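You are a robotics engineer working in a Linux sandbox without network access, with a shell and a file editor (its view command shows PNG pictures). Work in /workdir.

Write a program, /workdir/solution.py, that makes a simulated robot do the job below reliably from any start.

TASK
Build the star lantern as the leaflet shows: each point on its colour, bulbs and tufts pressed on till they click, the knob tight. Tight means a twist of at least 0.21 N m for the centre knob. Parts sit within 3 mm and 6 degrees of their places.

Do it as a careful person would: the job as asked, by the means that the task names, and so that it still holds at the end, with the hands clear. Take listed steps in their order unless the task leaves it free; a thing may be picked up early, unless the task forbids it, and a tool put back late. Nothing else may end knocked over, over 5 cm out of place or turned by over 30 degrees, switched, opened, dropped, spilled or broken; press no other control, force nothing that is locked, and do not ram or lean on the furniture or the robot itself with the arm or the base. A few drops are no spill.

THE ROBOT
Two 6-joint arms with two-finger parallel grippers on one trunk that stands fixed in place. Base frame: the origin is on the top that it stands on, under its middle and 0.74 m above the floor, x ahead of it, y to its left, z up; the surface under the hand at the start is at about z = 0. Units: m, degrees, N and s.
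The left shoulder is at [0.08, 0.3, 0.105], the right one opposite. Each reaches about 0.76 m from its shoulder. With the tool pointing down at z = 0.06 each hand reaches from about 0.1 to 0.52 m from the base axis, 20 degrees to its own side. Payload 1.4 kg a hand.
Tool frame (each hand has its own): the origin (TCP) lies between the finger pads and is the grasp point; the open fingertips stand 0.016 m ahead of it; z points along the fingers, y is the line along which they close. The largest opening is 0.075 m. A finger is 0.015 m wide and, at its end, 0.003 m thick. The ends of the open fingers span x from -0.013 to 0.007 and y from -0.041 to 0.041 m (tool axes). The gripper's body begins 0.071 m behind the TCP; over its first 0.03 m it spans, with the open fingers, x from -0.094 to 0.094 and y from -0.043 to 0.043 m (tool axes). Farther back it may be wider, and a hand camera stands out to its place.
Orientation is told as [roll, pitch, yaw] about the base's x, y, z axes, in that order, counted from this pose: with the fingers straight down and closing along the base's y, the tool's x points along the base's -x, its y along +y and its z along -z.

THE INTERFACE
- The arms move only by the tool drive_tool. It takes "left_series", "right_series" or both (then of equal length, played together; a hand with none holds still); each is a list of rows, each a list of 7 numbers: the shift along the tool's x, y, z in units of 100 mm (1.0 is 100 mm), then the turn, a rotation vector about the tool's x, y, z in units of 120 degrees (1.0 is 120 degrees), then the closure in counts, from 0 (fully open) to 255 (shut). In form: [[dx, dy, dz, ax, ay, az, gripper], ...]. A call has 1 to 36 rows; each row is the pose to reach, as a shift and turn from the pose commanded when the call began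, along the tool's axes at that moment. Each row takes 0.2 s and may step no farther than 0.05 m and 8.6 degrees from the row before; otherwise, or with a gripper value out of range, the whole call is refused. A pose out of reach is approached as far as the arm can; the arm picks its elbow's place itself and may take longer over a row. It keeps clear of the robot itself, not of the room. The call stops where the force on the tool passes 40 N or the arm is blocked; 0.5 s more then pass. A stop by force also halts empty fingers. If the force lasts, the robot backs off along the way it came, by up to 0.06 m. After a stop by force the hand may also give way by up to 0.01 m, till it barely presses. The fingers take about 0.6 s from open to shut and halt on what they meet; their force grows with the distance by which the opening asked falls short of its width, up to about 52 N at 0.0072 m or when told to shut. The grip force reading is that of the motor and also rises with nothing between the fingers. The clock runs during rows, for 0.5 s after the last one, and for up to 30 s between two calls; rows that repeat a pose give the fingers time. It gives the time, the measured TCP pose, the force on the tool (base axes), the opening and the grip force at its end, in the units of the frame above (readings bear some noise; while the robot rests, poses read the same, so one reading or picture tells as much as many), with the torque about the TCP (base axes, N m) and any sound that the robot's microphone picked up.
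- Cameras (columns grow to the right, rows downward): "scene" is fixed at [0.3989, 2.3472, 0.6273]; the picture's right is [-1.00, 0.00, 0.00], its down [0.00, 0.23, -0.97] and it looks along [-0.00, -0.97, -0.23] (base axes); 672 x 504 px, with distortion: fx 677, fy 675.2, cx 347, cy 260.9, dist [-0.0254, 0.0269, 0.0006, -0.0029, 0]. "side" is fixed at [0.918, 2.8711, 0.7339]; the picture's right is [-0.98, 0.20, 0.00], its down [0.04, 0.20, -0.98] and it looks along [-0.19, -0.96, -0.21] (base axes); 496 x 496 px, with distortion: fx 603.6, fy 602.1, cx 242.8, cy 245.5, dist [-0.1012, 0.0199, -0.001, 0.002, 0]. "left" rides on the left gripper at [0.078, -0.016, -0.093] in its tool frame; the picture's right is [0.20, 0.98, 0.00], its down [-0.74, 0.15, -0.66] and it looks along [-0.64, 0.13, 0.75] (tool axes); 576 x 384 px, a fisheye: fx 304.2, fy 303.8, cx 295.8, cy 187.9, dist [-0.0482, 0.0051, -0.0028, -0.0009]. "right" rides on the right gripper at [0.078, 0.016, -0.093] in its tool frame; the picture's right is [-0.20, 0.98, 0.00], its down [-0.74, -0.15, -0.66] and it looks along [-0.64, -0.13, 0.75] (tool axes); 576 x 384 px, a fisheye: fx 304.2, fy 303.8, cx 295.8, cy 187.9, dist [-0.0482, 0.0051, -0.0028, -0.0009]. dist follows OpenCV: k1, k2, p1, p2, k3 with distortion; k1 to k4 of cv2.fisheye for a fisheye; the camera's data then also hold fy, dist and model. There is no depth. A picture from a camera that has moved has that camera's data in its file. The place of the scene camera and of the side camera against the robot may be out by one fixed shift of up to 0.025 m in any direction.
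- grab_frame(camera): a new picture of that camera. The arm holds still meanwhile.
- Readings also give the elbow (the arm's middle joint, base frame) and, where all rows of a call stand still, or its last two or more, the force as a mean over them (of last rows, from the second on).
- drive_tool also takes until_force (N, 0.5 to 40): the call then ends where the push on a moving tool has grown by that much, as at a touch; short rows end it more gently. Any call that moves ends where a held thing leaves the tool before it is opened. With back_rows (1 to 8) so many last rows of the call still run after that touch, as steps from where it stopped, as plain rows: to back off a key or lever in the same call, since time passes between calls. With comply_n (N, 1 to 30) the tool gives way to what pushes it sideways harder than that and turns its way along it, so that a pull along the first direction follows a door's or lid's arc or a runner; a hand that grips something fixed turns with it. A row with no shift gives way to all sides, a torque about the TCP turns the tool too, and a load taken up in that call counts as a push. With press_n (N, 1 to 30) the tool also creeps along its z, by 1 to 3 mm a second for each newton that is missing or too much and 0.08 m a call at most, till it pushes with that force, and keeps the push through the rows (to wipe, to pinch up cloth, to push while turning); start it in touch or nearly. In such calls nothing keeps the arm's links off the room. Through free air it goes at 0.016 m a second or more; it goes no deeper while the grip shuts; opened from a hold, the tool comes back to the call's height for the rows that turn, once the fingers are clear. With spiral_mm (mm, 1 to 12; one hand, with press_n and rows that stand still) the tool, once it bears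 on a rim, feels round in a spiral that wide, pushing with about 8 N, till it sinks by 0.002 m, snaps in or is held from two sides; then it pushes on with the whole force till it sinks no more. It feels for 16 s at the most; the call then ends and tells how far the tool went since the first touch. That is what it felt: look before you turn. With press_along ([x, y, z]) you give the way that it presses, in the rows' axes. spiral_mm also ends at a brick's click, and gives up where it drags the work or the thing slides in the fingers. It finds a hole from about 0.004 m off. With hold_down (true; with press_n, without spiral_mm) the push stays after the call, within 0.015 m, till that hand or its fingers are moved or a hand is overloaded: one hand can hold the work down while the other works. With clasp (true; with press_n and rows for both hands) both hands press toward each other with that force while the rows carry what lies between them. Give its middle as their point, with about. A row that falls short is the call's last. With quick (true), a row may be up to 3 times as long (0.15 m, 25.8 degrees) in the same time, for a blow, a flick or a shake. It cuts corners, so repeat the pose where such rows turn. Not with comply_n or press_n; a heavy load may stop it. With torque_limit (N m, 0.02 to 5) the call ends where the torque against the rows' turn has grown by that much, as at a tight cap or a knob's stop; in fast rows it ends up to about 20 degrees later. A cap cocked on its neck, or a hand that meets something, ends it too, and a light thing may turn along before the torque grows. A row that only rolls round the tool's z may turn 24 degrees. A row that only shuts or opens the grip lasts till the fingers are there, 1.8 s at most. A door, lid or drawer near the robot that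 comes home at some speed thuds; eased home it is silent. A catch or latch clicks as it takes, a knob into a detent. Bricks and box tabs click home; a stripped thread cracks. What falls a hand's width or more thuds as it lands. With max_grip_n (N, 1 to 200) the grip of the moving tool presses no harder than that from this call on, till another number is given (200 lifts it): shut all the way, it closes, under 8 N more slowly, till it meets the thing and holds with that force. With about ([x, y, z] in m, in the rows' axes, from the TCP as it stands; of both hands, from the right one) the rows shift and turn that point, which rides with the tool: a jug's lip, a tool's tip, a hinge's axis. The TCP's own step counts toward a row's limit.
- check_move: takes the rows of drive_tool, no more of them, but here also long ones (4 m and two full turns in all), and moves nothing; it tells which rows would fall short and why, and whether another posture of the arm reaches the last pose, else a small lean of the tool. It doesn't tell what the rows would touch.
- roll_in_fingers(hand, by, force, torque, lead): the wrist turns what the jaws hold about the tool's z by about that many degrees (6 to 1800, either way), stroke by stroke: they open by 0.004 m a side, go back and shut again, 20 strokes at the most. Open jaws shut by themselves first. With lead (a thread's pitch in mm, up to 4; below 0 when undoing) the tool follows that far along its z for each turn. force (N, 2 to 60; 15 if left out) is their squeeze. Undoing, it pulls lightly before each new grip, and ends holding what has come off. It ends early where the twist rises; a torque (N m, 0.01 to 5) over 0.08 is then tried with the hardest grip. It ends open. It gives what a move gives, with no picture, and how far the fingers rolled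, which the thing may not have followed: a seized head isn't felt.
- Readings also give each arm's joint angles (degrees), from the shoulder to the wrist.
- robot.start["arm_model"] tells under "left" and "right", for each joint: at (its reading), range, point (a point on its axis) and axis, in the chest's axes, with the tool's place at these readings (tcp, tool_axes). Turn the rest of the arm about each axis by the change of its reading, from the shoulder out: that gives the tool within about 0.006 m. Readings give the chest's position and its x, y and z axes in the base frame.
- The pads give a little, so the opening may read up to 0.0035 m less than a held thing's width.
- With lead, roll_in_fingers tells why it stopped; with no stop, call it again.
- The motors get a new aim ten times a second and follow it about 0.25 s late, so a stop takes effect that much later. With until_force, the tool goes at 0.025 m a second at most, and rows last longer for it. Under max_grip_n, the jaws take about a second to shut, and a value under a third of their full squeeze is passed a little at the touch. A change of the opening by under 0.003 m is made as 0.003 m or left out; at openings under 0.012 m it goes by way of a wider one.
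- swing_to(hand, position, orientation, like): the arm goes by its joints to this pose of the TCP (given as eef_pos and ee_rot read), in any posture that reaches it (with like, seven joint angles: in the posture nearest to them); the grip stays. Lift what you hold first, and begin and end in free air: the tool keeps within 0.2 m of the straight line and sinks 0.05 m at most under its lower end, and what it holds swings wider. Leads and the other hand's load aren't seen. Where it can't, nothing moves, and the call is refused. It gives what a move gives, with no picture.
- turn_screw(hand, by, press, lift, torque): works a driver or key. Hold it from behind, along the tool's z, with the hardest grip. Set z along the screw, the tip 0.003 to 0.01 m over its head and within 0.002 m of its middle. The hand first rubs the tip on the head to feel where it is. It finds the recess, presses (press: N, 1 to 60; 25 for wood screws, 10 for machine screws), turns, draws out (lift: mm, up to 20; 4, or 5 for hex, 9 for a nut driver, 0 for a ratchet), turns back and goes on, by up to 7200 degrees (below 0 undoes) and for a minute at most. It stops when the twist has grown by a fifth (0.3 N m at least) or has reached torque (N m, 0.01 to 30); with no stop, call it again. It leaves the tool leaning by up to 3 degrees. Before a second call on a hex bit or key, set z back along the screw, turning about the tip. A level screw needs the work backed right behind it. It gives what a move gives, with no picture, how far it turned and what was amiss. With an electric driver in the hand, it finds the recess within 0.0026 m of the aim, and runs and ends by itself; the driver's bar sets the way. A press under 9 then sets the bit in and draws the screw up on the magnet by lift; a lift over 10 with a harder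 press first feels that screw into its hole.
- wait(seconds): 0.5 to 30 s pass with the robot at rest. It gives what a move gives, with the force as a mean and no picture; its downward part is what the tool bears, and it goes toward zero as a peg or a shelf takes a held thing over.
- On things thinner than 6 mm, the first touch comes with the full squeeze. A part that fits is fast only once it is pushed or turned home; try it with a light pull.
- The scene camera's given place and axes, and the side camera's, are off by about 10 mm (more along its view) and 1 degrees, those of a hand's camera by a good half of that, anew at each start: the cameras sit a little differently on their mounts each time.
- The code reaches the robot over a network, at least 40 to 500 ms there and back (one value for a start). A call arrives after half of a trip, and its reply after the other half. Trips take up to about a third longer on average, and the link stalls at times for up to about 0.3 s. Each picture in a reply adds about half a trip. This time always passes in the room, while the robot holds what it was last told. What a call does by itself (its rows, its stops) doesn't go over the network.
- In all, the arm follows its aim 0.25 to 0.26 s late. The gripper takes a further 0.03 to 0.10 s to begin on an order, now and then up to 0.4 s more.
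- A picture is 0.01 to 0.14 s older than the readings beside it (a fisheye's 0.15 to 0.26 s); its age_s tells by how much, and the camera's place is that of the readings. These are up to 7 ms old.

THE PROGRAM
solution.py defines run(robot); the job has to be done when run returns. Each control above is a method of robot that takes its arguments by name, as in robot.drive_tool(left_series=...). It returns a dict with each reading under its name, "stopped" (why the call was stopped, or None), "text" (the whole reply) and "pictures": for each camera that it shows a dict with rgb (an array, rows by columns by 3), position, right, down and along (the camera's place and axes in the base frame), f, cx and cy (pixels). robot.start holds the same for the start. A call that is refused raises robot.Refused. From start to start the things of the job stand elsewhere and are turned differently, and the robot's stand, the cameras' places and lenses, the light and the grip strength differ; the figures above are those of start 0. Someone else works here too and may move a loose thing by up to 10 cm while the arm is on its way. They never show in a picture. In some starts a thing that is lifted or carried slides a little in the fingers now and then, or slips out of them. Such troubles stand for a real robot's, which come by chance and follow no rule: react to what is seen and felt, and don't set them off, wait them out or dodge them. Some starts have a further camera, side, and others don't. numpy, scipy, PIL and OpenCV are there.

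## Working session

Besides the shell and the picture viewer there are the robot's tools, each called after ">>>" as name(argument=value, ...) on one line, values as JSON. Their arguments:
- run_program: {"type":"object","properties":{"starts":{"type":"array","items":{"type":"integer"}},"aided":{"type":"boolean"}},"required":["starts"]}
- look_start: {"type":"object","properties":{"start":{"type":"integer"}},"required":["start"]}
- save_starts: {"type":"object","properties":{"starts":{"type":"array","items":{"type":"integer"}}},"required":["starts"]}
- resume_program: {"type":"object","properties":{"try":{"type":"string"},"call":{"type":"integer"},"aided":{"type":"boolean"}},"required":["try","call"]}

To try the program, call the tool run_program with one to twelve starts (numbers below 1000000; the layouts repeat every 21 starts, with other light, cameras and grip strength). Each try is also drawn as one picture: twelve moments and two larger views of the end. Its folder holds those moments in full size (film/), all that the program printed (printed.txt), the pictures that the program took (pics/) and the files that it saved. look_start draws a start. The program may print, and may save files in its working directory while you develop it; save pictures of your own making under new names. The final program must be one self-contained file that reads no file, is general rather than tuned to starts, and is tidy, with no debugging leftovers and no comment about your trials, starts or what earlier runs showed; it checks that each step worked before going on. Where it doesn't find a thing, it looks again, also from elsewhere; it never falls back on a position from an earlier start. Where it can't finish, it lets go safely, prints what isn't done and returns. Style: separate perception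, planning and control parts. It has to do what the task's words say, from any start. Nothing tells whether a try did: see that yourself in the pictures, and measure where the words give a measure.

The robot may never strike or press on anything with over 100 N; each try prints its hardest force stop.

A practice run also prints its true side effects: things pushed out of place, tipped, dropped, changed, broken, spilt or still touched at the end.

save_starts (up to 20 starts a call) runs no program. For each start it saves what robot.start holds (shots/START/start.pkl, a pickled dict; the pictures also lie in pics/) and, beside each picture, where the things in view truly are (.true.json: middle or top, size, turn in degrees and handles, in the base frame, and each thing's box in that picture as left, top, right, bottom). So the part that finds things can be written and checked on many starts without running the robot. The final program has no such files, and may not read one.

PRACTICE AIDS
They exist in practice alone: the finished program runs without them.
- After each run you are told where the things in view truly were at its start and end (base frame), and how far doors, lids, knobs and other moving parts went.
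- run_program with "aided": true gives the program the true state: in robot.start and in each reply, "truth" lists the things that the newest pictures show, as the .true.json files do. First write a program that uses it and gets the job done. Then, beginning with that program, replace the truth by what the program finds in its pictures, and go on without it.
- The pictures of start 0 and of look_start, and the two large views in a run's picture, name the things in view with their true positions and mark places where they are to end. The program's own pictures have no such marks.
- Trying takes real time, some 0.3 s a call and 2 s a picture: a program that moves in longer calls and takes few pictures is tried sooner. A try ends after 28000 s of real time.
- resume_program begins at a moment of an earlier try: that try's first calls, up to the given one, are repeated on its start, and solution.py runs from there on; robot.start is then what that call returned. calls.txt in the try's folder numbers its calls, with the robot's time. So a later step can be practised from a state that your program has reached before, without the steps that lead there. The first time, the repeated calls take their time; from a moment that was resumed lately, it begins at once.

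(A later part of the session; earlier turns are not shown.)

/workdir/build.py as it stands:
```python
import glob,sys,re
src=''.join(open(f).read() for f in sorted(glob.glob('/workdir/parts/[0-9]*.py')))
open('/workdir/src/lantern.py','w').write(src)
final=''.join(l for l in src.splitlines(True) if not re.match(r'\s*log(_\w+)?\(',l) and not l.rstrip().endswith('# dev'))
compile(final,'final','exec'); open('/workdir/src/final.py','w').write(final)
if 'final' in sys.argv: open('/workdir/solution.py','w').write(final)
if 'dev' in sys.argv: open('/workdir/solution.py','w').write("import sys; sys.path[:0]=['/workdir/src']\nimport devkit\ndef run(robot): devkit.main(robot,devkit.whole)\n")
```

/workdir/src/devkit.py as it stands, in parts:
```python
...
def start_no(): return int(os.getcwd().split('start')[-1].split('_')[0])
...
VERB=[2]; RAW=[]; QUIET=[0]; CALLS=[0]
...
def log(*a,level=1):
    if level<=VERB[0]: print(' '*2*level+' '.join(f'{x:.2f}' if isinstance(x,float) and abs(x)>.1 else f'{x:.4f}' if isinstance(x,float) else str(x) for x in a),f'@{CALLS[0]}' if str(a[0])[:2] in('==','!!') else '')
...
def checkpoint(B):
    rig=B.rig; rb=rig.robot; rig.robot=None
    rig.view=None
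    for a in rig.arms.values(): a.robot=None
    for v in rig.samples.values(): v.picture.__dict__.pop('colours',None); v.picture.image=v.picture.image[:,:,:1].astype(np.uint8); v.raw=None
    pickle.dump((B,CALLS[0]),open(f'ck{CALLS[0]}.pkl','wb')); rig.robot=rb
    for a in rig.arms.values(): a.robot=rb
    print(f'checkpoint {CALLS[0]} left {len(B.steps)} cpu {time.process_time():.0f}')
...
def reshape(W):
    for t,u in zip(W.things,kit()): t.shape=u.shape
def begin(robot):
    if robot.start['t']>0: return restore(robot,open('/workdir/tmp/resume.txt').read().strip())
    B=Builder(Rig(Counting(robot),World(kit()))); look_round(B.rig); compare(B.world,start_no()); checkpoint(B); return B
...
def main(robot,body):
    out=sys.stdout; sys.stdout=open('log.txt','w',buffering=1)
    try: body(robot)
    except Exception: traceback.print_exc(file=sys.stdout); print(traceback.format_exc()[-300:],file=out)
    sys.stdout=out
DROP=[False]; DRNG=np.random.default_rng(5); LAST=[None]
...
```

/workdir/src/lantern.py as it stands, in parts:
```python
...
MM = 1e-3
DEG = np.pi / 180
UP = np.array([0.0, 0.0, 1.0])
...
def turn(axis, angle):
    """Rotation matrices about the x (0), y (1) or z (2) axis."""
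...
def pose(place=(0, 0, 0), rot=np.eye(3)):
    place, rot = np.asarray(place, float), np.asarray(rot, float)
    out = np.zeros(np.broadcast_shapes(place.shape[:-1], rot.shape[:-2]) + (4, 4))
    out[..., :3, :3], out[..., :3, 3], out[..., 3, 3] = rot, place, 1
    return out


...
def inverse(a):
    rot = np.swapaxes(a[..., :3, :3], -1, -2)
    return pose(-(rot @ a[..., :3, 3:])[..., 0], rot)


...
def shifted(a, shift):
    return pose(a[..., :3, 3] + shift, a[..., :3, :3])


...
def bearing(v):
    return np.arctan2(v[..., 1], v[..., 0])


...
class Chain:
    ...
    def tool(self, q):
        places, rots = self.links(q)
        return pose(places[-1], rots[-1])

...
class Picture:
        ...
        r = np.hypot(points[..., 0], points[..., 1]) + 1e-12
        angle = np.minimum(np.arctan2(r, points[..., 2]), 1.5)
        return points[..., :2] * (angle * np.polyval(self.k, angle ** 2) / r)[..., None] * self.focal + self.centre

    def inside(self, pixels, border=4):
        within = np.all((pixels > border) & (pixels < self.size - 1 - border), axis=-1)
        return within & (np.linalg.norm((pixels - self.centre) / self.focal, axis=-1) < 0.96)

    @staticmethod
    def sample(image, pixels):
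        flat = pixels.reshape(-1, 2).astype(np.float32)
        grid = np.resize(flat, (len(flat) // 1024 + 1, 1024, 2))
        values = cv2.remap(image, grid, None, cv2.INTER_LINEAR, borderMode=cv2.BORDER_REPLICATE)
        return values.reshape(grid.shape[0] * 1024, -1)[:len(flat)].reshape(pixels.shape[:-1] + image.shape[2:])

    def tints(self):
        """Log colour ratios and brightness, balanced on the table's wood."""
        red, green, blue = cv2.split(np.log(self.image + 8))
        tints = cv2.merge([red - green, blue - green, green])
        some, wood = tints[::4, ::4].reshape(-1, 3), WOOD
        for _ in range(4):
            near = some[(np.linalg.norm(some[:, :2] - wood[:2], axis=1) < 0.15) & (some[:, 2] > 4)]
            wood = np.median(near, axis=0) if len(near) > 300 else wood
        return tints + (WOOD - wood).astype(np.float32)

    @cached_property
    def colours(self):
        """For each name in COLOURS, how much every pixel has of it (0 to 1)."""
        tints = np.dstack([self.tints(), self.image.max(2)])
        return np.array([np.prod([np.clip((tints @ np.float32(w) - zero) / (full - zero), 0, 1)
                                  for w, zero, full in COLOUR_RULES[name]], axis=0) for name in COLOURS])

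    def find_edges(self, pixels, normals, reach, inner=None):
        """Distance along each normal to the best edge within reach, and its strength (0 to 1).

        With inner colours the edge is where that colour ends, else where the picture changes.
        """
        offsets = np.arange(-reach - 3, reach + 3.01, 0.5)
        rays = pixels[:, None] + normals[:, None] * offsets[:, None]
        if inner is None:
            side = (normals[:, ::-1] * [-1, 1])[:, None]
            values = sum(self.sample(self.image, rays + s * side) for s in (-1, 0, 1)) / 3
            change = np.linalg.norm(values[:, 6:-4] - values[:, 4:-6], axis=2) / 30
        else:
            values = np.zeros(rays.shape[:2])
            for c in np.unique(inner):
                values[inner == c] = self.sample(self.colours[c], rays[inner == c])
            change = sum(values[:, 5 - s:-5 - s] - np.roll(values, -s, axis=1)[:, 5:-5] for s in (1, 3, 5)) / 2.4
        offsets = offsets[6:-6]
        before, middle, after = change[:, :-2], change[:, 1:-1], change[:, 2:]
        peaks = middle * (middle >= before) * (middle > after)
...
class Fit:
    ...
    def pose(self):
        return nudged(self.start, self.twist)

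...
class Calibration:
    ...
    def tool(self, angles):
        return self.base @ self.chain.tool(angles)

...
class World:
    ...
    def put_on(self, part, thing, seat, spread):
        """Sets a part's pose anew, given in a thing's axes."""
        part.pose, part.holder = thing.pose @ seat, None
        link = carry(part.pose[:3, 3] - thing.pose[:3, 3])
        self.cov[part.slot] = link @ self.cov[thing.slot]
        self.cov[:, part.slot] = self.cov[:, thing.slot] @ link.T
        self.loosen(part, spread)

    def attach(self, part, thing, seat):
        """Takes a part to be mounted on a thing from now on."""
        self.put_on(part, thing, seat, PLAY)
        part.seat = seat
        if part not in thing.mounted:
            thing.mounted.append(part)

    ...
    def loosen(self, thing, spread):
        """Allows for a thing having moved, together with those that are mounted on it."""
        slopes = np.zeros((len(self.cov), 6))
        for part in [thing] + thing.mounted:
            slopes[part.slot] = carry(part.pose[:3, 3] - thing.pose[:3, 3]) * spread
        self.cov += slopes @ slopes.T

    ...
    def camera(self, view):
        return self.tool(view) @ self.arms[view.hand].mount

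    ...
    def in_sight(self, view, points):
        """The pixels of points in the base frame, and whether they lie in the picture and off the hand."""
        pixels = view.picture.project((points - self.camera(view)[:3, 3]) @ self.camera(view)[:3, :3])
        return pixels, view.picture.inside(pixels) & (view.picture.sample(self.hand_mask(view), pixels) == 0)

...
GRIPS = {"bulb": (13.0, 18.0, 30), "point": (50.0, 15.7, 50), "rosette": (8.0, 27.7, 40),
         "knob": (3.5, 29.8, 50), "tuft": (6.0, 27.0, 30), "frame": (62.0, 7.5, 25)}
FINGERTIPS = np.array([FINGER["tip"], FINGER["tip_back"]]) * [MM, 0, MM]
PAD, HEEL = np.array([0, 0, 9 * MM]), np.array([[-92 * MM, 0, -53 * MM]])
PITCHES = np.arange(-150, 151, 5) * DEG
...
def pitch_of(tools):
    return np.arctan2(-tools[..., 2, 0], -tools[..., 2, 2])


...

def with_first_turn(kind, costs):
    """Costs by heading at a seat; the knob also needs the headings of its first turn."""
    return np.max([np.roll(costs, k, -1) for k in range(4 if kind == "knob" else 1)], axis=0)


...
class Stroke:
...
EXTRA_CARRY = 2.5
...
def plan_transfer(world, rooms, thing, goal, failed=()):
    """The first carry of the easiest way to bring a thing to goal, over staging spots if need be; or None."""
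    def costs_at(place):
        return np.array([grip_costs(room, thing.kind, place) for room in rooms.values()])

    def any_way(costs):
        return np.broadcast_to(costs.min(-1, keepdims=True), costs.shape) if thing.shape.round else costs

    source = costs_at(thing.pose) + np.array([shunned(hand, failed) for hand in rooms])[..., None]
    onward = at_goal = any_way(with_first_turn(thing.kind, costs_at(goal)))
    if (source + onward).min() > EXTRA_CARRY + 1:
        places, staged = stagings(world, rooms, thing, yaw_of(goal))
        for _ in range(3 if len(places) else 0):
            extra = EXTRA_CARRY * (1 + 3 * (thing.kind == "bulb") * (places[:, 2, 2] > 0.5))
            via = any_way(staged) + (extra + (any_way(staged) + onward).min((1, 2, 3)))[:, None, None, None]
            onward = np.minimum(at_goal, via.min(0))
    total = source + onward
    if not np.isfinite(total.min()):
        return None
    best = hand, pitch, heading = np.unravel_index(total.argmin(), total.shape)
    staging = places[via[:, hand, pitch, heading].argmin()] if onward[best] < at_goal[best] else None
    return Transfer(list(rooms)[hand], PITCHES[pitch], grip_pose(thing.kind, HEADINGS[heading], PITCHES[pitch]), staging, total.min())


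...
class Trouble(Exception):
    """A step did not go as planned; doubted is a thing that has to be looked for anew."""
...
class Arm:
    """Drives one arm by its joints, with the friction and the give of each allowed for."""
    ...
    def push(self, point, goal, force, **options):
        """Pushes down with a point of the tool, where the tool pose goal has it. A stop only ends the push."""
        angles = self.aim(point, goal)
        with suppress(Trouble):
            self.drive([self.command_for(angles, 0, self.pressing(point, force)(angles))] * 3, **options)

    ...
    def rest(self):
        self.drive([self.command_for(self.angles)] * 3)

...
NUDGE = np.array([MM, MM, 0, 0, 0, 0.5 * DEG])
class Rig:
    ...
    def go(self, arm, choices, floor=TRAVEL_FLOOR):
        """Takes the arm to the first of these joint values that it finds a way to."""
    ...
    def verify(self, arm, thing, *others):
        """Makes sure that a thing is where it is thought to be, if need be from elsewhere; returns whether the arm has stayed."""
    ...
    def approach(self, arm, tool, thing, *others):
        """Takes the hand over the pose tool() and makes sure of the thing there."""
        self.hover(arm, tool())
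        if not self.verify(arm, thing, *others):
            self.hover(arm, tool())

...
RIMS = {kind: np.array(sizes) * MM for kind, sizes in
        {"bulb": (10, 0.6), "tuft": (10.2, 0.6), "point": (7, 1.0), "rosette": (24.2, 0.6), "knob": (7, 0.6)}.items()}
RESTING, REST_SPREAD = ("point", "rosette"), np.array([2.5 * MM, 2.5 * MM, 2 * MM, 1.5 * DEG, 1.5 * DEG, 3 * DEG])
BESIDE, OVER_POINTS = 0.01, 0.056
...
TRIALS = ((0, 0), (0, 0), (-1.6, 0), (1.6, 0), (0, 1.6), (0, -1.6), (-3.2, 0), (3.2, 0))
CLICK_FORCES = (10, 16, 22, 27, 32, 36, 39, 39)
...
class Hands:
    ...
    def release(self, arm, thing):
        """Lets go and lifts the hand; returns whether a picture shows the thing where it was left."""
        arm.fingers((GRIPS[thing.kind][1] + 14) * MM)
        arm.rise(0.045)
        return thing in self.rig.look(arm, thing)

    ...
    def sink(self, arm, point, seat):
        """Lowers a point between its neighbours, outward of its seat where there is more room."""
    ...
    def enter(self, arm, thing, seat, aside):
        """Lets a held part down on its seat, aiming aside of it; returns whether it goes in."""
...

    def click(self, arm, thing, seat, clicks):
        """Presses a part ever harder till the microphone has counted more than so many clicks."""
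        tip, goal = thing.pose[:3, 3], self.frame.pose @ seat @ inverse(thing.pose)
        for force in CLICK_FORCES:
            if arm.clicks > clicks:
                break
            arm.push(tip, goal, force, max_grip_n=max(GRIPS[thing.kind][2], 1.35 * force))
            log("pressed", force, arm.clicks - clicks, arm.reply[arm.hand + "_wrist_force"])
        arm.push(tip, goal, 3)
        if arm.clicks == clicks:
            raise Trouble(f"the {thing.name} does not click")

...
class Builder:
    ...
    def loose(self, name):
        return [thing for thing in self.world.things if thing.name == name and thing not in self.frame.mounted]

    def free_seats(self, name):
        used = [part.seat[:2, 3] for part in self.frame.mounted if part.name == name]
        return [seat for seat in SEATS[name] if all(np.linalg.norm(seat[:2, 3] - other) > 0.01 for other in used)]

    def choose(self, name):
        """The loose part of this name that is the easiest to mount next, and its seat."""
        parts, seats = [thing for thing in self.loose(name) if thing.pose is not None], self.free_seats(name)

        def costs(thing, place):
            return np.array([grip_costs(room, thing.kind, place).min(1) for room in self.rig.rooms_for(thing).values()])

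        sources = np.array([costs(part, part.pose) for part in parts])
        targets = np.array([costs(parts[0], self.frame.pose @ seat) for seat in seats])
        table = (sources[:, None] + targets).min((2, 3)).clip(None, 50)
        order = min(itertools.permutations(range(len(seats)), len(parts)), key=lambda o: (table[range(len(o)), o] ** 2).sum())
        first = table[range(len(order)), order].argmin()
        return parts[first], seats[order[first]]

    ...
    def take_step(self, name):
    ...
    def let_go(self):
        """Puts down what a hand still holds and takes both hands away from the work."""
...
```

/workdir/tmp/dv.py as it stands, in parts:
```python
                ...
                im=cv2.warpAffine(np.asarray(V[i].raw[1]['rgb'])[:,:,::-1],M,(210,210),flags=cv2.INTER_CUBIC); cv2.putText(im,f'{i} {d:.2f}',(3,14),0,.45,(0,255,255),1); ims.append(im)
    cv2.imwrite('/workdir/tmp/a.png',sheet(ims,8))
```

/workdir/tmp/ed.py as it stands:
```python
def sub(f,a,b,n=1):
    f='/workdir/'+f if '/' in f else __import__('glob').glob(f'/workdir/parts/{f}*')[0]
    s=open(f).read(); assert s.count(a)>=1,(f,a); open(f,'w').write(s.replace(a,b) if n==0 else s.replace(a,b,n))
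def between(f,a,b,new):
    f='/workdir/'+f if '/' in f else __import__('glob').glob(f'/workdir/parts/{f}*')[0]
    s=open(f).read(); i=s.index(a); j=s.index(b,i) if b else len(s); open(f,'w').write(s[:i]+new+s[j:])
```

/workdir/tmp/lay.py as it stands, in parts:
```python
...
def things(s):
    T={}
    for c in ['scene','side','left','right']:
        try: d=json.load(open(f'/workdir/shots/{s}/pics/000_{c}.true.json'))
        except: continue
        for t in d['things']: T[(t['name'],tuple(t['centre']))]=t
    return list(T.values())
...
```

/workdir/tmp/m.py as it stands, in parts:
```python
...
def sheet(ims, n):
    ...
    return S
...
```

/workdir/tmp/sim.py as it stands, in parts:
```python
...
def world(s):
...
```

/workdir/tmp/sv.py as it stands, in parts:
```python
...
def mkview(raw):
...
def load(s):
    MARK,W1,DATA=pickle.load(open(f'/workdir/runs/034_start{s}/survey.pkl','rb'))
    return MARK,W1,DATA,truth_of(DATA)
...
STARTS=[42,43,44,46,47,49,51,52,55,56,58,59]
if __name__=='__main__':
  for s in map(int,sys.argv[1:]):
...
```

```bash
kill -- -$(cat /tmp/bash_jobs.1000/3b2dade41dff/pid); cd /workdir/tmp; cat s2.txt | tail -4; cat > e9.py <<'EOF'
from ed import *
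sub('55','''def with_first_turn(''','''def too_slanted(kind, pitch):
    """Whether a kind has to be pressed on, and the wrist cannot do so at that pitch."""
    return (kind in PRESSED) & (np.abs(pitch - 12 * DEG) > 36 * DEG)


def with_first_turn(''')
sub('55','''FINGERTIPS = np.array''','''PRESSED, RESTING = ("bulb", "tuft"), ("point", "rosette")
FINGERTIPS = np.array''')
sub('55','''any_way(with_first_turn(thing.kind, costs_at(goal)))
''','''any_way(with_first_turn(thing.kind, costs_at(goal))) + 2 * EXTRA_CARRY * too_slanted(thing.kind, PITCHES)[:, None]
''')
sub('68','''RESTING, REST_SPREAD = ("point", "rosette"), np.array(''','''REST_SPREAD = np.array(''')
between('68','    def click(self','    @staticmethod\n    def twist','''    @staticmethod
    def click(arm, thing, goal, clicks):
        """Presses a part ever harder till the microphone has counted more than so many clicks; returns whether it has."""
        tip, slanted = thing.pose[:3, 3], too_slanted(thing.kind, pitch_of(arm.tool))
        for force in CLICK_FORCES[:1 if slanted else None]:
            if arm.clicks > clicks:
                break
            arm.push(tip, goal, force, max_grip_n=max(GRIPS[thing.kind][2], 1.35 * force))
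            log("pressed", force, arm.clicks - clicks, arm.reply[arm.hand + "_wrist_force"])
        arm.push(tip, goal, 3)
        if arm.clicks == clicks and not slanted:
            raise Trouble(f"the {thing.name} does not click")
        return arm.clicks > clicks

    def mount(self, arm, thing, seat):
        """Sets a held part on a seat of the frame, makes it fast if its kind needs that and the grip allows, and lets go."""
        if thing.kind == "point":
            self.sink(arm, thing, seat)
        else:
            above = shifted(seat, UP * (RIMS[thing.kind][0] + 0.005))
            self.rig.approach(arm, lambda: self.frame.pose @ above @ inverse(thing.pose), self.frame, thing)
        axes, clicks = turn(2, bearing(arm.tool[:3, 1]) - np.pi / 2)[:, :2], arm.clicks
        if not any(self.enter(arm, thing, seat, axes @ trial * MM) for trial in TRIALS):
            raise Trouble(f"the {thing.name} does not go on its seat")
        fast = thing.kind == "knob" or thing.kind in PRESSED and self.click(arm, thing, self.frame.pose @ seat @ inverse(thing.pose), clicks)
        arm.rest()
        self.world.loosen(self.frame, NUDGE)
        if fast:
            self.world.attach(thing, self.frame, shifted(seat, UP * 0.006 * (thing.kind == "knob")))
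        else:
            self.world.put_on(thing, self.frame, seat, REST_SPREAD)
        if not (self.release(arm, thing) or fast):
            self.rig.verify(arm, thing)

''')
sub('70','''seats = [thing for thing in self.loose(name) if thing.pose is not None], self.free_seats(name)
''','''seats = [thing for thing in self.loose(name) if thing.pose is not None], self.free_seats(name)
        for part, seat in itertools.product(parts, seats):
            if np.linalg.norm((self.frame.pose @ seat - part.pose)[:2, 3]) < 0.02:
                return part, seat
''')
sub('70','''"""The loose part of this name that is the easiest to mount next, and its seat."""''','''"""The loose part of this name that lies on a seat, else the one that is the easiest to mount; and its seat."""''')
EOF
python e9.py; cd ..; python build.py dev; cat > src/exp_drop.py <<'EOF'
from devkit import *
import devkit
NAMES={0:['bulb','tuft','knob','bulb','white point','tuft'],1:['tuft','bulb','rosette','knob','yellow point','bulb']}
def body(robot):
    Arm.rows=devkit._r; Arm.drive=devkit._d
    VERB[0]=1; B=begin(robot); rig=B.rig; W=B.world; DRNG.bit_generator.advance(start_no())
    if robot.start['t']==0: B.steps=[n for n in NAMES[start_no()%2]]
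    lantern.TRIES=14
    dl=B.deliver; left=[0]
    def deliver():
        if left[0]: left[0]=0; DROP[0]=True
        dl(); DROP[0]=False
    while B.steps:
        B.deliver=deliver; left[0]=1; name=B.steps[0]; print('#### drop',name,CALLS[0])
        try: B.take_step(name); print('#### OK',name)
        except Trouble as e:
            print('#### FAILED',name,e); B.let_go()
        B.steps.pop(0); del B.deliver; checkpoint(B)
EOF
cat > solution.py <<'EOF'
import sys; sys.path[:0]=['/workdir/src']
import devkit, exp_drop
def run(robot): devkit.main(robot,exp_drop.body)
EOF
```

```text
0 tuft 90: l95/9_ l55/5  180: l-130/14_ l55/6  90: r110/10_ l55/6  180: l-130/15_ l55/6  90: l95/9_ l55/5  180: l-130/15_ l55/6 143s
0 knob 90: l-85/9_ l60/5  180: l-130/13_ l60/5  90: l-90/9_ l60/5  180: l-130/15_ l60/5  90: l65/5  180: l-130/17_ l60/5 135s
0 white point 90: l-75/10_ l-40/8| l20/0  90: r-85/10_ r55/7| l20/1  90: l105/11_ r60/8| l20/1  90: l95/11_ l60/8| l20/1  90: l-80/7_ l55/5  90: r95/10_ r55/7| l20/1 61s
1 bulb 90: l90/10_ l55/6  90: XXX[ 0.68 -0.13]  90: r90/11_ r60/6  90: l-80/11_ l55/6  90: r-60/14_ l60/8  90: l-90/15_ l55/6 124s
```

>>> run_program(starts=[60,63], aided=true)

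```text
start 60: the program ran to its end; ended at 4551 s after 1252 calls; force stops 0; side effects: none; picture: runs/037_start60/film.png
truly, at the start (base frame, m): star frame middle [0.474, 0.164, 0.039], turned -135.0 degrees; red star point middle [0.623, 0.349, 0.032], turned 47.0 degrees; yellow star point middle [0.373, -0.058, 0.032], turned -50.0 degrees; green star point middle [0.707, 0.268, 0.032], turned 28.0 degrees; blue star point middle [0.41, 0.441, 0.032], turned 68.0 degrees; white star point middle [0.295, -0.143, 0.032], turned -58.0 degrees; centre rosette middle [0.174, -0.245, 0.009], turned -159.0 degrees; lantern bulb middle [0.157, 0.079, 0.022], turned -135.0 degrees; tinsel tuft middle [0.312, 0.039, 0.014], turned -154.0 degrees; tinsel tuft middle [0.26, 0.08, 0.014], turned -124.0 degrees; tinsel tuft middle [0.145, -0.026, 0.014], turned -156.0 degrees; tinsel tuft middle [0.173, -0.092, 0.014], turned -149.0 degrees; centre knob middle [0.056, -0.12, 0.011], turned -156.0 degrees; bulb block middle [0.157, 0.079, 0.008], turned -135.0 degrees; lantern leaflet middle [0.682, -0.039, 0.133], turned -133.0 degrees
truly, at the end (base frame, m): star frame middle [0.473, 0.164, 0.039], turned -135.0 degrees; red star point middle [0.623, 0.349, 0.032], turned 47.0 degrees; yellow star point middle [0.396, -0.049, 0.032], turned -60.0 degrees; green star point middle [0.707, 0.268, 0.032], turned 28.0 degrees; blue star point middle [0.41, 0.441, 0.032], turned 68.0 degrees; white star point middle [0.343, 0.338, 0.032], turned -4.0 degrees; centre rosette middle [0.174, -0.245, 0.009], turned -159.0 degrees; lantern bulb middle [0.459, 0.234, 0.03], turned -51.0 degrees; lantern bulb middle [0.528, 0.198, 0.03], turned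 -64.0 degrees; lantern bulb middle [0.097, 0.02, 0.022], turned -136.0 degrees; tinsel tuft middle [0.312, 0.039, 0.014], turned -154.0 degrees; tinsel tuft middle [0.248, 0.025, 0.014], turned -134.0 degrees; tinsel tuft middle [0.374, 0.264, 0.025], turned -95.0 degrees; tinsel tuft middle [0.303, 0.078, 0.014], turned -121.0 degrees; tinsel tuft middle [0.26, -0.128, 0.013], turned -108.0 degrees; centre knob middle [0.291, -0.051, 0.011], turned -102.0 degrees
els, seen = world.in_sight(view, apply(places, points.reshape(-1, 3)).reshape(len(places), len(points), -1, 3))
                                        ~~~~~~~~~~~~~~~~~~~~~~~~~~~~~~~~~~~~~~~~~~~~^^^^^^^^^^^^^^^^^^^^^^^^^^^^^^^^^
ValueError: cannot reshape array of size 0 into shape (0,1,newaxis,3)

start 63: the program ran to its end; ended at 479 s after 157 calls; force stops 0; side effects: none; picture: runs/037_start63/film.png
truly, at the start (base frame, m): star frame middle [0.471, 0.162, 0.039], turned -129.0 degrees; red star point middle [0.639, 0.358, 0.032], turned 45.0 degrees; yellow star point middle [0.35, -0.033, 0.032], turned -42.0 degrees; green star point middle [0.718, 0.282, 0.032], turned 49.0 degrees; blue star point middle [0.531, 0.47, 0.032], turned 47.0 degrees; white star point middle [0.303, -0.145, 0.032], turned -48.0 degrees; centre rosette middle [0.194, -0.241, 0.009], turned -152.0 degrees; lantern bulb middle [0.236, 0.254, 0.022], turned -132.0 degrees; lantern bulb middle [0.208, 0.222, 0.022], turned -132.0 degrees; lantern bulb middle [0.18, 0.191, 0.022], turned -132.0 degrees; lantern bulb middle [0.152, 0.16, 0.022], turned -132.0 degrees; lantern bulb middle [0.125, 0.128, 0.022], turned -132.0 degrees; tinsel tuft middle [0.264, 0.083, 0.014], turned -130.0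 degrees; tinsel tuft middle [0.208, 0.046, 0.014], turned -111.0 degrees; tinsel tuft middle [0.239, -0.028, 0.014], turned -138.0 degrees; tinsel tuft middle [0.182, -0.13, 0.014], turned -134.0 degrees
truly, at the end (base frame, m): star frame middle [0.471, 0.162, 0.039], turned -129.0 degrees; red star point middle [0.639, 0.358, 0.032], turned 45.0 degrees; yellow star point middle [0.35, -0.033, 0.032], turned -42.0 degrees; green star point middle [0.718, 0.282, 0.032], turned 49.0 degrees; blue star point middle [0.531, 0.47, 0.032], turned 47.0 degrees; white star point middle [0.303, -0.145, 0.032], turned -48.0 degrees; centre rosette middle [0.194, -0.241, 0.009], turned -152.0 degrees; lantern bulb middle [0.236, 0.254, 0.022], turned -132.0 degrees; lantern bulb middle [0.258, 0.121, 0.009], turned 174.0 degrees; lantern bulb middle [0.18, 0.191, 0.022], turned -132.0 degrees; lantern bulb middle [0.152, 0.16, 0.022], turned -132.0 degrees; lantern bulb middle [0.125, 0.128, 0.022], turned -132.0 degrees; tinsel tuft middle [0.352, 0.093, 0.025], turned -111.0 degrees; tinsel tuft middle [0.238, 0.016, 0.013], turned 168.0 degrees; tinsel tuft middle [0.239, -0.028, 0.014], turned -138.0 degrees; tinsel tuft middle [0.182, -0.13, 0.014], turned -134.0 degrees
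els, seen = world.in_sight(view, apply(places, points.reshape(-1, 3)).reshape(len(places), len(points), -1, 3))
                                        ~~~~~~~~~~~~~~~~~~~~~~~~~~~~~~~~~~~~~~~~~~~~^^^^^^^^^^^^^^^^^^^^^^^^^^^^^^^^^
ValueError: cannot reshape array of size 0 into shape (0,1,newaxis,3)
```

```bash
cd /workdir/runs; grep -v "^  *\(miss\|seat\|dipped\|opening\|grip off\|pressed\|heard\)" 037_start63/log.txt | cut -c1-200 | tail -60; wc -l 037_start60/log.txt
```

```text
SURVEY leaflet [0.2 0. ] -3, red  2, whit 2, blue 1, gree 2, yell 2, rose 4, knob 999, tuft 76, tuft 1, tuft 1, tuft 1, tuft 5, bulb 2, bulb 1, bulb 1, bulb 2, bulb 2
checkpoint 44 left 18 cpu 33
#### drop tuft 44
  == tuft left cost 0.70 pitch 10 [0.21 0.05]  @45
  held [ 0.52  0.03  1.48 -0.   -0.04 -0.1 ] 
   DROP at row 1 of 8 [0.31 0.08 0.09]
  !! TROUBLE dropped on purpose @60
   TRUTH tinsel tuft [0.238, 0.016, 0.013] 168.0 tilt 90 [-0.003, 0.03]
   find tuft 3 views [array([241.,  34.,  14.,  90.])] True [0.14 0.12 0.08] 18s
   find tuft 4 views [array([242.,  35.,  14.,  90.])] True [0.09 0.06 0.06] 17s
  == tuft left cost 0.80 pitch 20 [0.26 0.09]  @78
  held [-0.54  0.03  1.19  0.02 -0.69  0.09] 
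#### OK tuft
checkpoint 113 left 5 cpu 82
#### drop bulb 113
  == bulb left cost 1.80 pitch 10 [0.21 0.23]  @113
  held [ 1.06  0.03  1.26  0.03 -0.66  0.16] 
   DROP at row 2 of 9 [0.38 0.22 0.12]
  !! TROUBLE dropped on purpose @129
   TRUTH lantern bulb [0.258, 0.121, 0.009] 174.0 tilt 90 [-0.004, 0.022]
   find bulb 3 views [] False [-0.03 -0.03 -0.03] 12s
   find bulb 6 views [] False [-0.03 -0.04 -0.04] 26s
   find bulb 9 views [array([492., 133.,  21.,  90.])] True [ 0.02  0.   -0.  ] 28s
Traceback (most recent call last):
  File "/workdir/src/devkit.py", line 120, in main
    try: body(robot)
         ~~~~^^^^^^^
  File "/workdir/src/exp_drop.py", line 15, in body
    try: B.take_step(name); print('#### OK',name)
         ~~~~~~~~~~~^^^^^^
  File "/workdir/src/lantern.py", line 2530, in take_step
    self.locate(name)
    ~~~~~~~~~~~^^^^^^
  File "/workdir/src/lantern.py", line 2426, in locate
    look_for(self.rig, unknown, self.last_seen.pop(kind, None))
    ~~~~~~~~^^^^^^^^^^^^^^^^^^^^^^^^^^^^^^^^^^^^^^^^^^^^^^^^^^^
  File "/workdir/src/lantern.py", line 2085, in look_for
    found = survey.find_small(things, arms, (12, 8, 8) if area is AREA else (3, 3, 3))
  File "/workdir/src/lantern.py", line 2006, in find_small
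    self.inspect(thing, arms)
    ~~~~~~~~~~~~^^^^^^^^^^^^^
  File "/workdir/src/lantern.py", line 2025, in inspect
    find(self.world, views, [thing], area, fallen=True)
    ~~~~^^^^^^^^^^^^^^^^^^^^^^^^^^^^^^^^^^^^^^^^^^^^^^^
  File "/workdir/src/devkit.py", line 104, in _f
    QUIET[0]=1; miss=[t for t in things if t.pose is None]; t0=time.process_time(); r=_find(world,views,things,area,fallen); QUIET[0]=0
                                                                                      ~~~~~^^^^^^^^^^^^^^^^^^^^^^^^^^^^^^^^
  File "/workdir/src/lantern.py", line 1146, in find
    for place, spread, extra in guesses(world, views, missing[0], area, len(missing) + 4, fallen)] if missing else []
                                ~~~~~~~^^^^^^^^^^^^^^^^^^^^^^^^^^^^^^^^^^^^^^^^^^^^^^^^^^^^^^^^^^
  File "/workdir/src/lantern.py", line 1123, in guesses
    for place in itertools.islice(candidates(world, views, thing, usual, free), count):
                 ~~~~~~~~~~~~~~~~^^^^^^^^^^^^^^^^^^^^^^^^^^^^^^^^^^^^^^^^^^^^^^^^^^^^^
  File "/workdir/src/lantern.py", line 1033, in candidates
    score = votes(world, views, [key], pose(cells)) + (len(thing.landmarks) > 1)
            ~~~~~^^^^^^^^^^^^^^^^^^^^^^^^^^^^^^^^^^
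  File "/workdir/src/lantern.py", line 979, in votes
    pixels, seen = world.in_sight(view, apply(places, points.reshape(-1, 3)).reshape(len(places), len(points), -1, 3))
                                        ~~~~~~~~~~~~~~~~~~~~~~~~~~~~~~~~~~~~~~~~~~~~^^^^^^^^^^^^^^^^^^^^^^^^^^^^^^^^^
ValueError: cannot reshape array of size 0 into shape (0,1,newaxis,3)
330 037_start60/log.txt
```

```bash
cd /workdir/runs; grep "^ *\(####\|==\|!!\|TRUTH\|DROP\|find\|set down\|checkpoint\|STOP\|SURVEY\)" 037_start60/log.txt | cut -c1-170 | sed -n '12,130p'
```

```text
   find bulb 21 views  False [ 0.18  0.1  -0.06 -1.   -1.   -1.   -1.  ] 4s
   find bulb 24 views  False [ 0.1  -0.07 -0.08 -1.   -1.  ] 5s
   find bulb 24 views  False [-1. -1. -1. -1.] 4s
   find bulb 24 views  True [ 0.18  0.15 -1.   -1.  ] 4s
SURVEY leaflet [0.21 0.02] 2, red  2, whit 3, blue 1, gree 4, yell 2, rose 5, knob 999, tuft 2, tuft 74, tuft 3, tuft 2, tuft 2, bulb 2, bulb 3, bulb 2, bulb 2, bulb 2
checkpoint 76 left 18 cpu 54
#### drop bulb 76
  == bulb left cost 1.50 pitch 15 [0.22 0.14]  @77
   DROP at row 3 of 9 [0.41 0.11 0.1 ]
  !! TROUBLE dropped on purpose @96
   TRUTH lantern bulb [0.338, 0.082, 0.009] -125.0 tilt 90 [-0.002, 0.02]
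   find bulb 3 views [array([354.,  77.,   9.,  90.])] True [0.2 0.2 0.2] 10s
   find bulb 4 views [array([354.,  78.,   9.,  90.])] True [0.19 0.19 0.17] 15s
  == bulb left cost 1.90 pitch 25 [0.16 0.08]  @112
#### OK bulb
checkpoint 147 left 5 cpu 89
#### drop tuft 147
  == tuft left cost 0.80 pitch 10 [ 0.15 -0.02]  @147
   DROP at row 6 of 14 [0.36 0.18 0.09]
  !! TROUBLE dropped on purpose @166
   TRUTH tinsel tuft [0.303, 0.078, 0.014] -121.0 tilt 0 [0.0, 0.029]
   find tuft 3 views [] False [-0.02 -0.04 -0.05] 18s
   find tuft 6 views [] False [-0.02 -0.06 -0.07] 28s
   find tuft 9 views [] False [-0.1  -0.11 -0.12] 33s
   find tuft 12 views [array([305.,  83.,  -0.,   0.])] True [0.13 0.13 0.13] 14s
   find tuft 4 views [array([305.,  82.,   0.,   0.])] True [0.13 0.12 0.11] 24s
  == tuft left cost 0.90 pitch 20 [0.26 0.08]  @220
#### OK tuft
checkpoint 249 left 4 cpu 228
#### drop knob 249
  == knob left cost 1.60 pitch 15 [ 0.06 -0.12]  @249
   DROP at row 10 of 22 [0.37 0.01 0.12]
  !! TROUBLE dropped on purpose @264
   TRUTH centre knob [0.291, -0.052, 0.011] -103.0 tilt 0 [0.0, 0.021]
   find knob 3 views [] False [-0.08 -0.12 -0.13] 20s
   find knob 6 views [] False [-0.12 -0.14 -0.15] 37s
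   find knob 9 views [] False [-0.07 -1.   -1.  ] 42s
   find knob 12 views [array([293., -48.,  -0.,   0.])] True [0.05 0.03 0.02] 16s
   find knob 4 views [array([294., -49.,   0.,   0.])] True [0.17 0.17 0.16] 13s
  !! TROUBLE the knob is out of reach @318
  !! TROUBLE the knob is out of reach @323
  !! TROUBLE the knob is out of reach @327
  !! TROUBLE the knob is out of reach @331
  !! TROUBLE the knob is out of reach @335
  !! TROUBLE the knob is out of reach @339
  !! TROUBLE the knob is out of reach @343
  !! TROUBLE the knob is out of reach @347
  !! TROUBLE the knob is out of reach @351
  !! TROUBLE the knob is out of reach @355
  !! TROUBLE the knob is out of reach @359
  !! TROUBLE the knob is out of reach @363
#### FAILED knob the knob fails again and again
checkpoint 369 left 3 cpu 457
#### drop bulb 369
  == bulb left cost 1.50 pitch 15 [0.19 0.11]  @369
   DROP at row 2 of 10 [0.33 0.13 0.11]
  !! TROUBLE dropped on purpose @384
   TRUTH lantern bulb [0.329, 0.135, 0.009] 18.0 tilt 90 [0.0, 0.019]
   find bulb 3 views [array([337., 123.,   9.,  90.])] True [0.21 0.21 0.21] 14s
   find bulb 4 views [array([336., 123.,   9.,  90.])] True [0.21 0.21 0.21] 26s
  == bulb left cost 1.90 pitch 25 [0.13 0.05]  @400
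#### OK bulb
checkpoint 448 left 2 cpu 508
#### drop white point 448
  == white point left cost 0.70 pitch 25 [ 0.29 -0.12]  @448
   DROP at row 14 of 20 [0.53 0.18 0.17]
  STOP stopped in row 6 (left hand): the held thing left the tool; the commanded pose is now the measured one 
  !! TROUBLE stopped in row 6 (left hand): the held thing left the tool; the commanded pose is now the measured one @468
   TRUTH yellow star point [0.396, -0.049, 0.032] -60.0 tilt 0 [0.0, 0.063]
   TRUTH white star point [0.278, -0.102, 0.038] -122.0 tilt 88 [-0.032, 0.107]
   find white point 3 views [] False [-1. -1. -1.] 7s
   find white point 6 views [array([ 317., -104.,   47.,   89.])] True [ 0.12 -0.02 -0.06] 24s
   find white point 4 views [] False [-0.04 -1.   -1.  ] 23s
   find white point 13 views [array([274., -79.,  48.,  91.])] True [ 0.09 -1.   -1.  ] 51s
   find white point 4 views [] False [-0.02 -0.08 -1.  ] 20s
   find white point 12 views [] False [-0.04 -0.09 -1.  ] 18s
   find white point 20 views [array([274., -77.,  47.,  92.])] True [ 0.02 -0.09 -1.  ] 28s
   find white point 4 views [] False [-1. -1. -1.] 22s
   find white point 24 views [] False [-0.08 -1.   -1.  ] 39s
  !! TROUBLE the white point is not to be seen @570
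   find white point 12 views [array([ 316., -104.,   45.,   89.])] True [ 0.03 -1.   -1.  ] 21s
   find white point 4 views [] False [-0.07 -0.07 -1.  ] 19s
   find white point 24 views [array([274., -80.,  48.,  92.])] True [ 0.11  0.02 -1.  ] 30s
   find white point 4 views [] False [-0.01 -0.08 -0.15] 23s
   find white point 24 views [array([274., -79.,  48.,  91.])] True [ 0.09 -0.06 -0.07] 33s
   find white point 4 views [] False [-1. -1. -1.] 16s
  !! TROUBLE the white point is not to be seen @658
   find white point 12 views [] False [-0.04 -1.   -1.  ] 16s
   find white point 20 views [array([ 317., -103.,   46.,   88.])] True [ 0.05 -0.05 -0.12] 22s
   find white point 4 views [] False [-0.09 -1.   -1.  ] 20s
   TRUTH white star point [0.27, -0.103, 0.037] -119.0 tilt 90 [-0.032, 0.106]
   find white point 24 views [] False [-0.04 -1.   -1.  ] 27s
  !! TROUBLE the white point is not to be seen @727
   find white point 12 views [array([267., -79.,  44.,  91.])] True [ 0.07  0.01 -0.06] 17s
   find white point 4 views [] False [-0.14 -1.   -1.  ] 21s
   find white point 24 views [array([ 308., -103.,   47.,   89.])] True [ 0.11 -0.05 -0.11] 41s
   find white point 4 views [] False [-0.08 -1.   -1.  ] 22s
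   find white point 24 views [] False [-0.04 -0.12 -1.  ] 42s
  !! TROUBLE the white point is not to be seen @808
   find white point 12 views [array([ 309., -104.,   46.,   89.])] True [ 0.11  0.06 -1.  ] 16s
   find white point 4 views [] False [-0.06 -0.13 -1.  ] 23s
   find white point 24 views [array([266., -80.,  47.,  90.])] True [ 0.02 -0.04 -1.  ] 43s
   find white point 4 views [] False [-1. -1. -1.] 18s
   find white point 24 views [] False [-0.08 -0.11 -0.21] 46s
  !! TROUBLE the white point is not to be seen @887
   find white point 12 views [] False [-1. -1. -1.] 15s
   find white point 20 views [] False [-0.02 -0.07 -1.  ] 28s
   find white point 24 views [array([ 309., -103.,   45.,   89.])] True [ 0.08 -0.02 -1.  ] 37s
   find white point 4 views [] False [-0.11 -1.   -1.  ] 21s
  !! TROUBLE the white point is not to be seen @956
   find white point 12 views [] False [-1. -1. -1.] 21s
   find white point 20 views [array([ 309., -104.,   46.,   89.])] True [ 0.05  0.05 -0.02] 32s
   find white point 4 views [] False [-1. -1. -1.] 26s
   find white point 24 views [array([ 309., -104.,   47.,   89.])] True [ 0.08 -0.1  -1.  ] 46s
   find white point 4 views [array([ 309., -103.,   47.,   89.])] True [ 0.08 -1.   -1.  ] 26s
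  == white point left cost 8.10 pitch -70 [ 0.31 -0.1 ] [0.32 0.38] @1036
   TRUTH white star point [0.272, -0.117, 0.025] -115.0 tilt 90 [-0.036, 0.086]
  !! TROUBLE the fingers did not close on the white point @1049
   find white point 3 views [array([ 315., -112.,   32.,   90.])] True [ 0.08 -0.01 -0.04] 12s
```

```bash
cd /workdir/runs; grep "^ *\(####\|==\|!!\|TRUTH\|DROP\|find\|set down\|checkpoint\|STOP\|SURVEY\|grip off\|opening\|held\)" 037_start60/log.txt | cut -c1-170 | sed -n '/@1036/,$p' | head -50; ls 037_start60/insp*; cd ../tmp; cat > iv.py <<'EOF'
from sv import *
from m import sheet
def loadi(f):
    W,raws,i,area,tr=pickle.load(open(f,'rb')); reshape(W); return W,[mkview(r) for r in raws],W.things[i],area,tr
if __name__=='__main__':
    ims=[]
    for f in sys.argv[1:]:
        W,V,t,area,tr=loadi('/workdir/runs/'+f); c=np.r_[area.mean(1),.03 if t.kind=='point' else .012]
        for v in V:
            px,_=W.in_sight(v,c[None]); d=np.linalg.norm(c-W.camera(v)[:3,3]); h=(t.shape.radius+.02)/d*304; o=300
            M=np.array([[-o/2/h,0,o/2+px[0,0]*o/2/h],[0,-o/2/h,o/2+px[0,1]*o/2/h]])
            im=cv2.warpAffine(np.asarray(v.raw[1]['rgb'])[:,:,::-1],M,(o,o),flags=cv2.INTER_CUBIC); cv2.putText(im,f'{f[-8:-4]} {v.hand} {d:.2f}',(3,14),0,.45,(0,255,255),1); ims.append(im)
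    cv2.imwrite('/workdir/tmp/a.png',sheet(ims,4))
EOF
python iv.py $(cd ../runs; ls 037_start60/insp* | sed -n '2p;5p;6p')
```

```text
  == white point left cost 8.10 pitch -70 [ 0.31 -0.1 ] [0.32 0.38] @1036
   TRUTH white star point [0.272, -0.117, 0.025] -115.0 tilt 90 [-0.036, 0.086]
  grip off [-0.64 -0.74  0.81 -0.06 -0.32 -0.09] 
  opening 0.0000 40.80 
  !! TROUBLE the fingers did not close on the white point @1049
   find white point 3 views [array([ 315., -112.,   32.,   90.])] True [ 0.08 -0.01 -0.04] 12s
   find white point 4 views [array([271., -93.,  32.,  90.])] True [0.05 0.04 0.01] 20s
  == white point right cost 10.50 pitch 95 [ 0.27 -0.09] [ 0.28 -0.12] @1066
  grip off [-0.19  0.25  2.93 -0.37  0.3  -0.51] 
  opening 0.0000 37.70 
  !! TROUBLE the fingers did not close on the white point @1083
   find white point 3 views [array([ 314., -111.,   32.,   90.])] True [0.1  0.1  0.08] 12s
   find white point 4 views [array([ 314., -111.,   32.,   90.])] True [0.16 0.11 0.09] 21s
  == white point left cost 7.70 pitch -80 [ 0.31 -0.11] [0.32 0.38] @1101
   TRUTH white star point [0.279, -0.122, 0.025] -118.0 tilt 90 [-0.036, 0.086]
  grip off [ 0.06 -1.59 18.84 -0.99 -1.96  0.04] 
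  opening 0.0000 40.80 
  !! TROUBLE the fingers did not close on the white point @1116
   TRUTH white star point [0.288, -0.12, 0.025] -121.0 tilt 90 [-0.036, 0.086]
   find white point 3 views [array([ 329., -120.,   32.,   90.])] True [0.15 0.14 0.12] 15s
   find white point 4 views [array([ 328., -119.,   32.,   90.])] True [0.17 0.13 0.13] 19s
  == white point right cost 8.00 pitch -80 [ 0.33 -0.12] [ 0.31 -0.14] @1133
   TRUTH white star point [0.298, -0.125, 0.025] -128.0 tilt 90 [-0.036, 0.086]
  grip off [-1.04  2.14  2.62 -0.83  0.14 -0.34] 
  opening 0.0000 40.80 
  !! TROUBLE the fingers did not close on the white point @1146
   TRUTH white star point [0.305, -0.13, 0.025] -133.0 tilt 90 [-0.036, 0.086]
   find white point 3 views [array([ 309., -104.,   33.,   89.])] True [0.09 0.06 0.04] 13s
   find white point 4 views [array([ 344., -138.,   32.,   90.])] True [0.15 0.09 0.09] 17s
  == white point left cost 7.90 pitch -35 [ 0.34 -0.14] [0.33 0.34] @1163
  grip off [ 0.34 -0.86  4.07 -0.38 -0.27 -0.28] 
  opening 0.0144 53.10 
   TRUTH white star point [0.304, -0.129, 0.081] -133.0 tilt 89 [0.019, 0.143]
  held [ 3.98  0.19  1.91 -0.01  0.66 -0.09] 
  set down [-0.41 -1.91  0.71 -0.97  0.99 -0.17] 
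   TRUTH white star point [0.343, 0.338, 0.032] -4.0 tilt 0 [0.0, 0.063]
#### FAILED white point the white point fails again and again
checkpoint 1187 left 1 cpu 1830
#### drop tuft 1187
  == tuft left cost 0.90 pitch 20 [ 0.18 -0.09]  @1187
  grip off [ 0.08 -1.35  4.44 -0.34 -0.2  -0.3 ] 
  opening 0.0251 31.30 
  held [ 2.47 -0.04  3.6  -0.1   0.47 -0.31] 
   DROP at row 3 of 19 [0.35 0.01 0.12]
  !! TROUBLE dropped on purpose @1200
   TRUTH tinsel tuft [0.26, -0.128, 0.013] -108.0 tilt 90 [-0.003, 0.03]
   find tuft 3 views [] False [-0.06 -0.09 -0.1 ] 9s
   find tuft 6 views [] False [-0.16 -0.2  -0.21] 20s
   find tuft 9 views [] False [-0.22 -0.24 -0.26] 25s
   find tuft 12 views [array([ 185., -241.,    5.,    0.])] True [0.09 0.08 0.03] 10s
037_start60/insp_0112.pkl
037_start60/insp_0219.pkl
037_start60/insp_0318.pkl
037_start60/insp_0400.pkl
037_start60/insp_0490.pkl
037_start60/insp_0504.pkl
037_start60/insp_0552.pkl
037_start60/insp_0608.pkl
037_start60/insp_0634.pkl
037_start60/insp_0658.pkl
037_start60/insp_0711.pkl
037_start60/insp_0764.pkl
037_start60/insp_0791.pkl
037_start60/insp_0846.pkl
037_start60/insp_0871.pkl
037_start60/insp_0956.pkl
037_start60/insp_1010.pkl
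037_start60/insp_1035.pkl
037_start60/insp_1065.pkl
037_start60/insp_1100.pkl
037_start60/insp_1132.pkl
037_start60/insp_1162.pkl
037_start60/insp_1252.pkl
```

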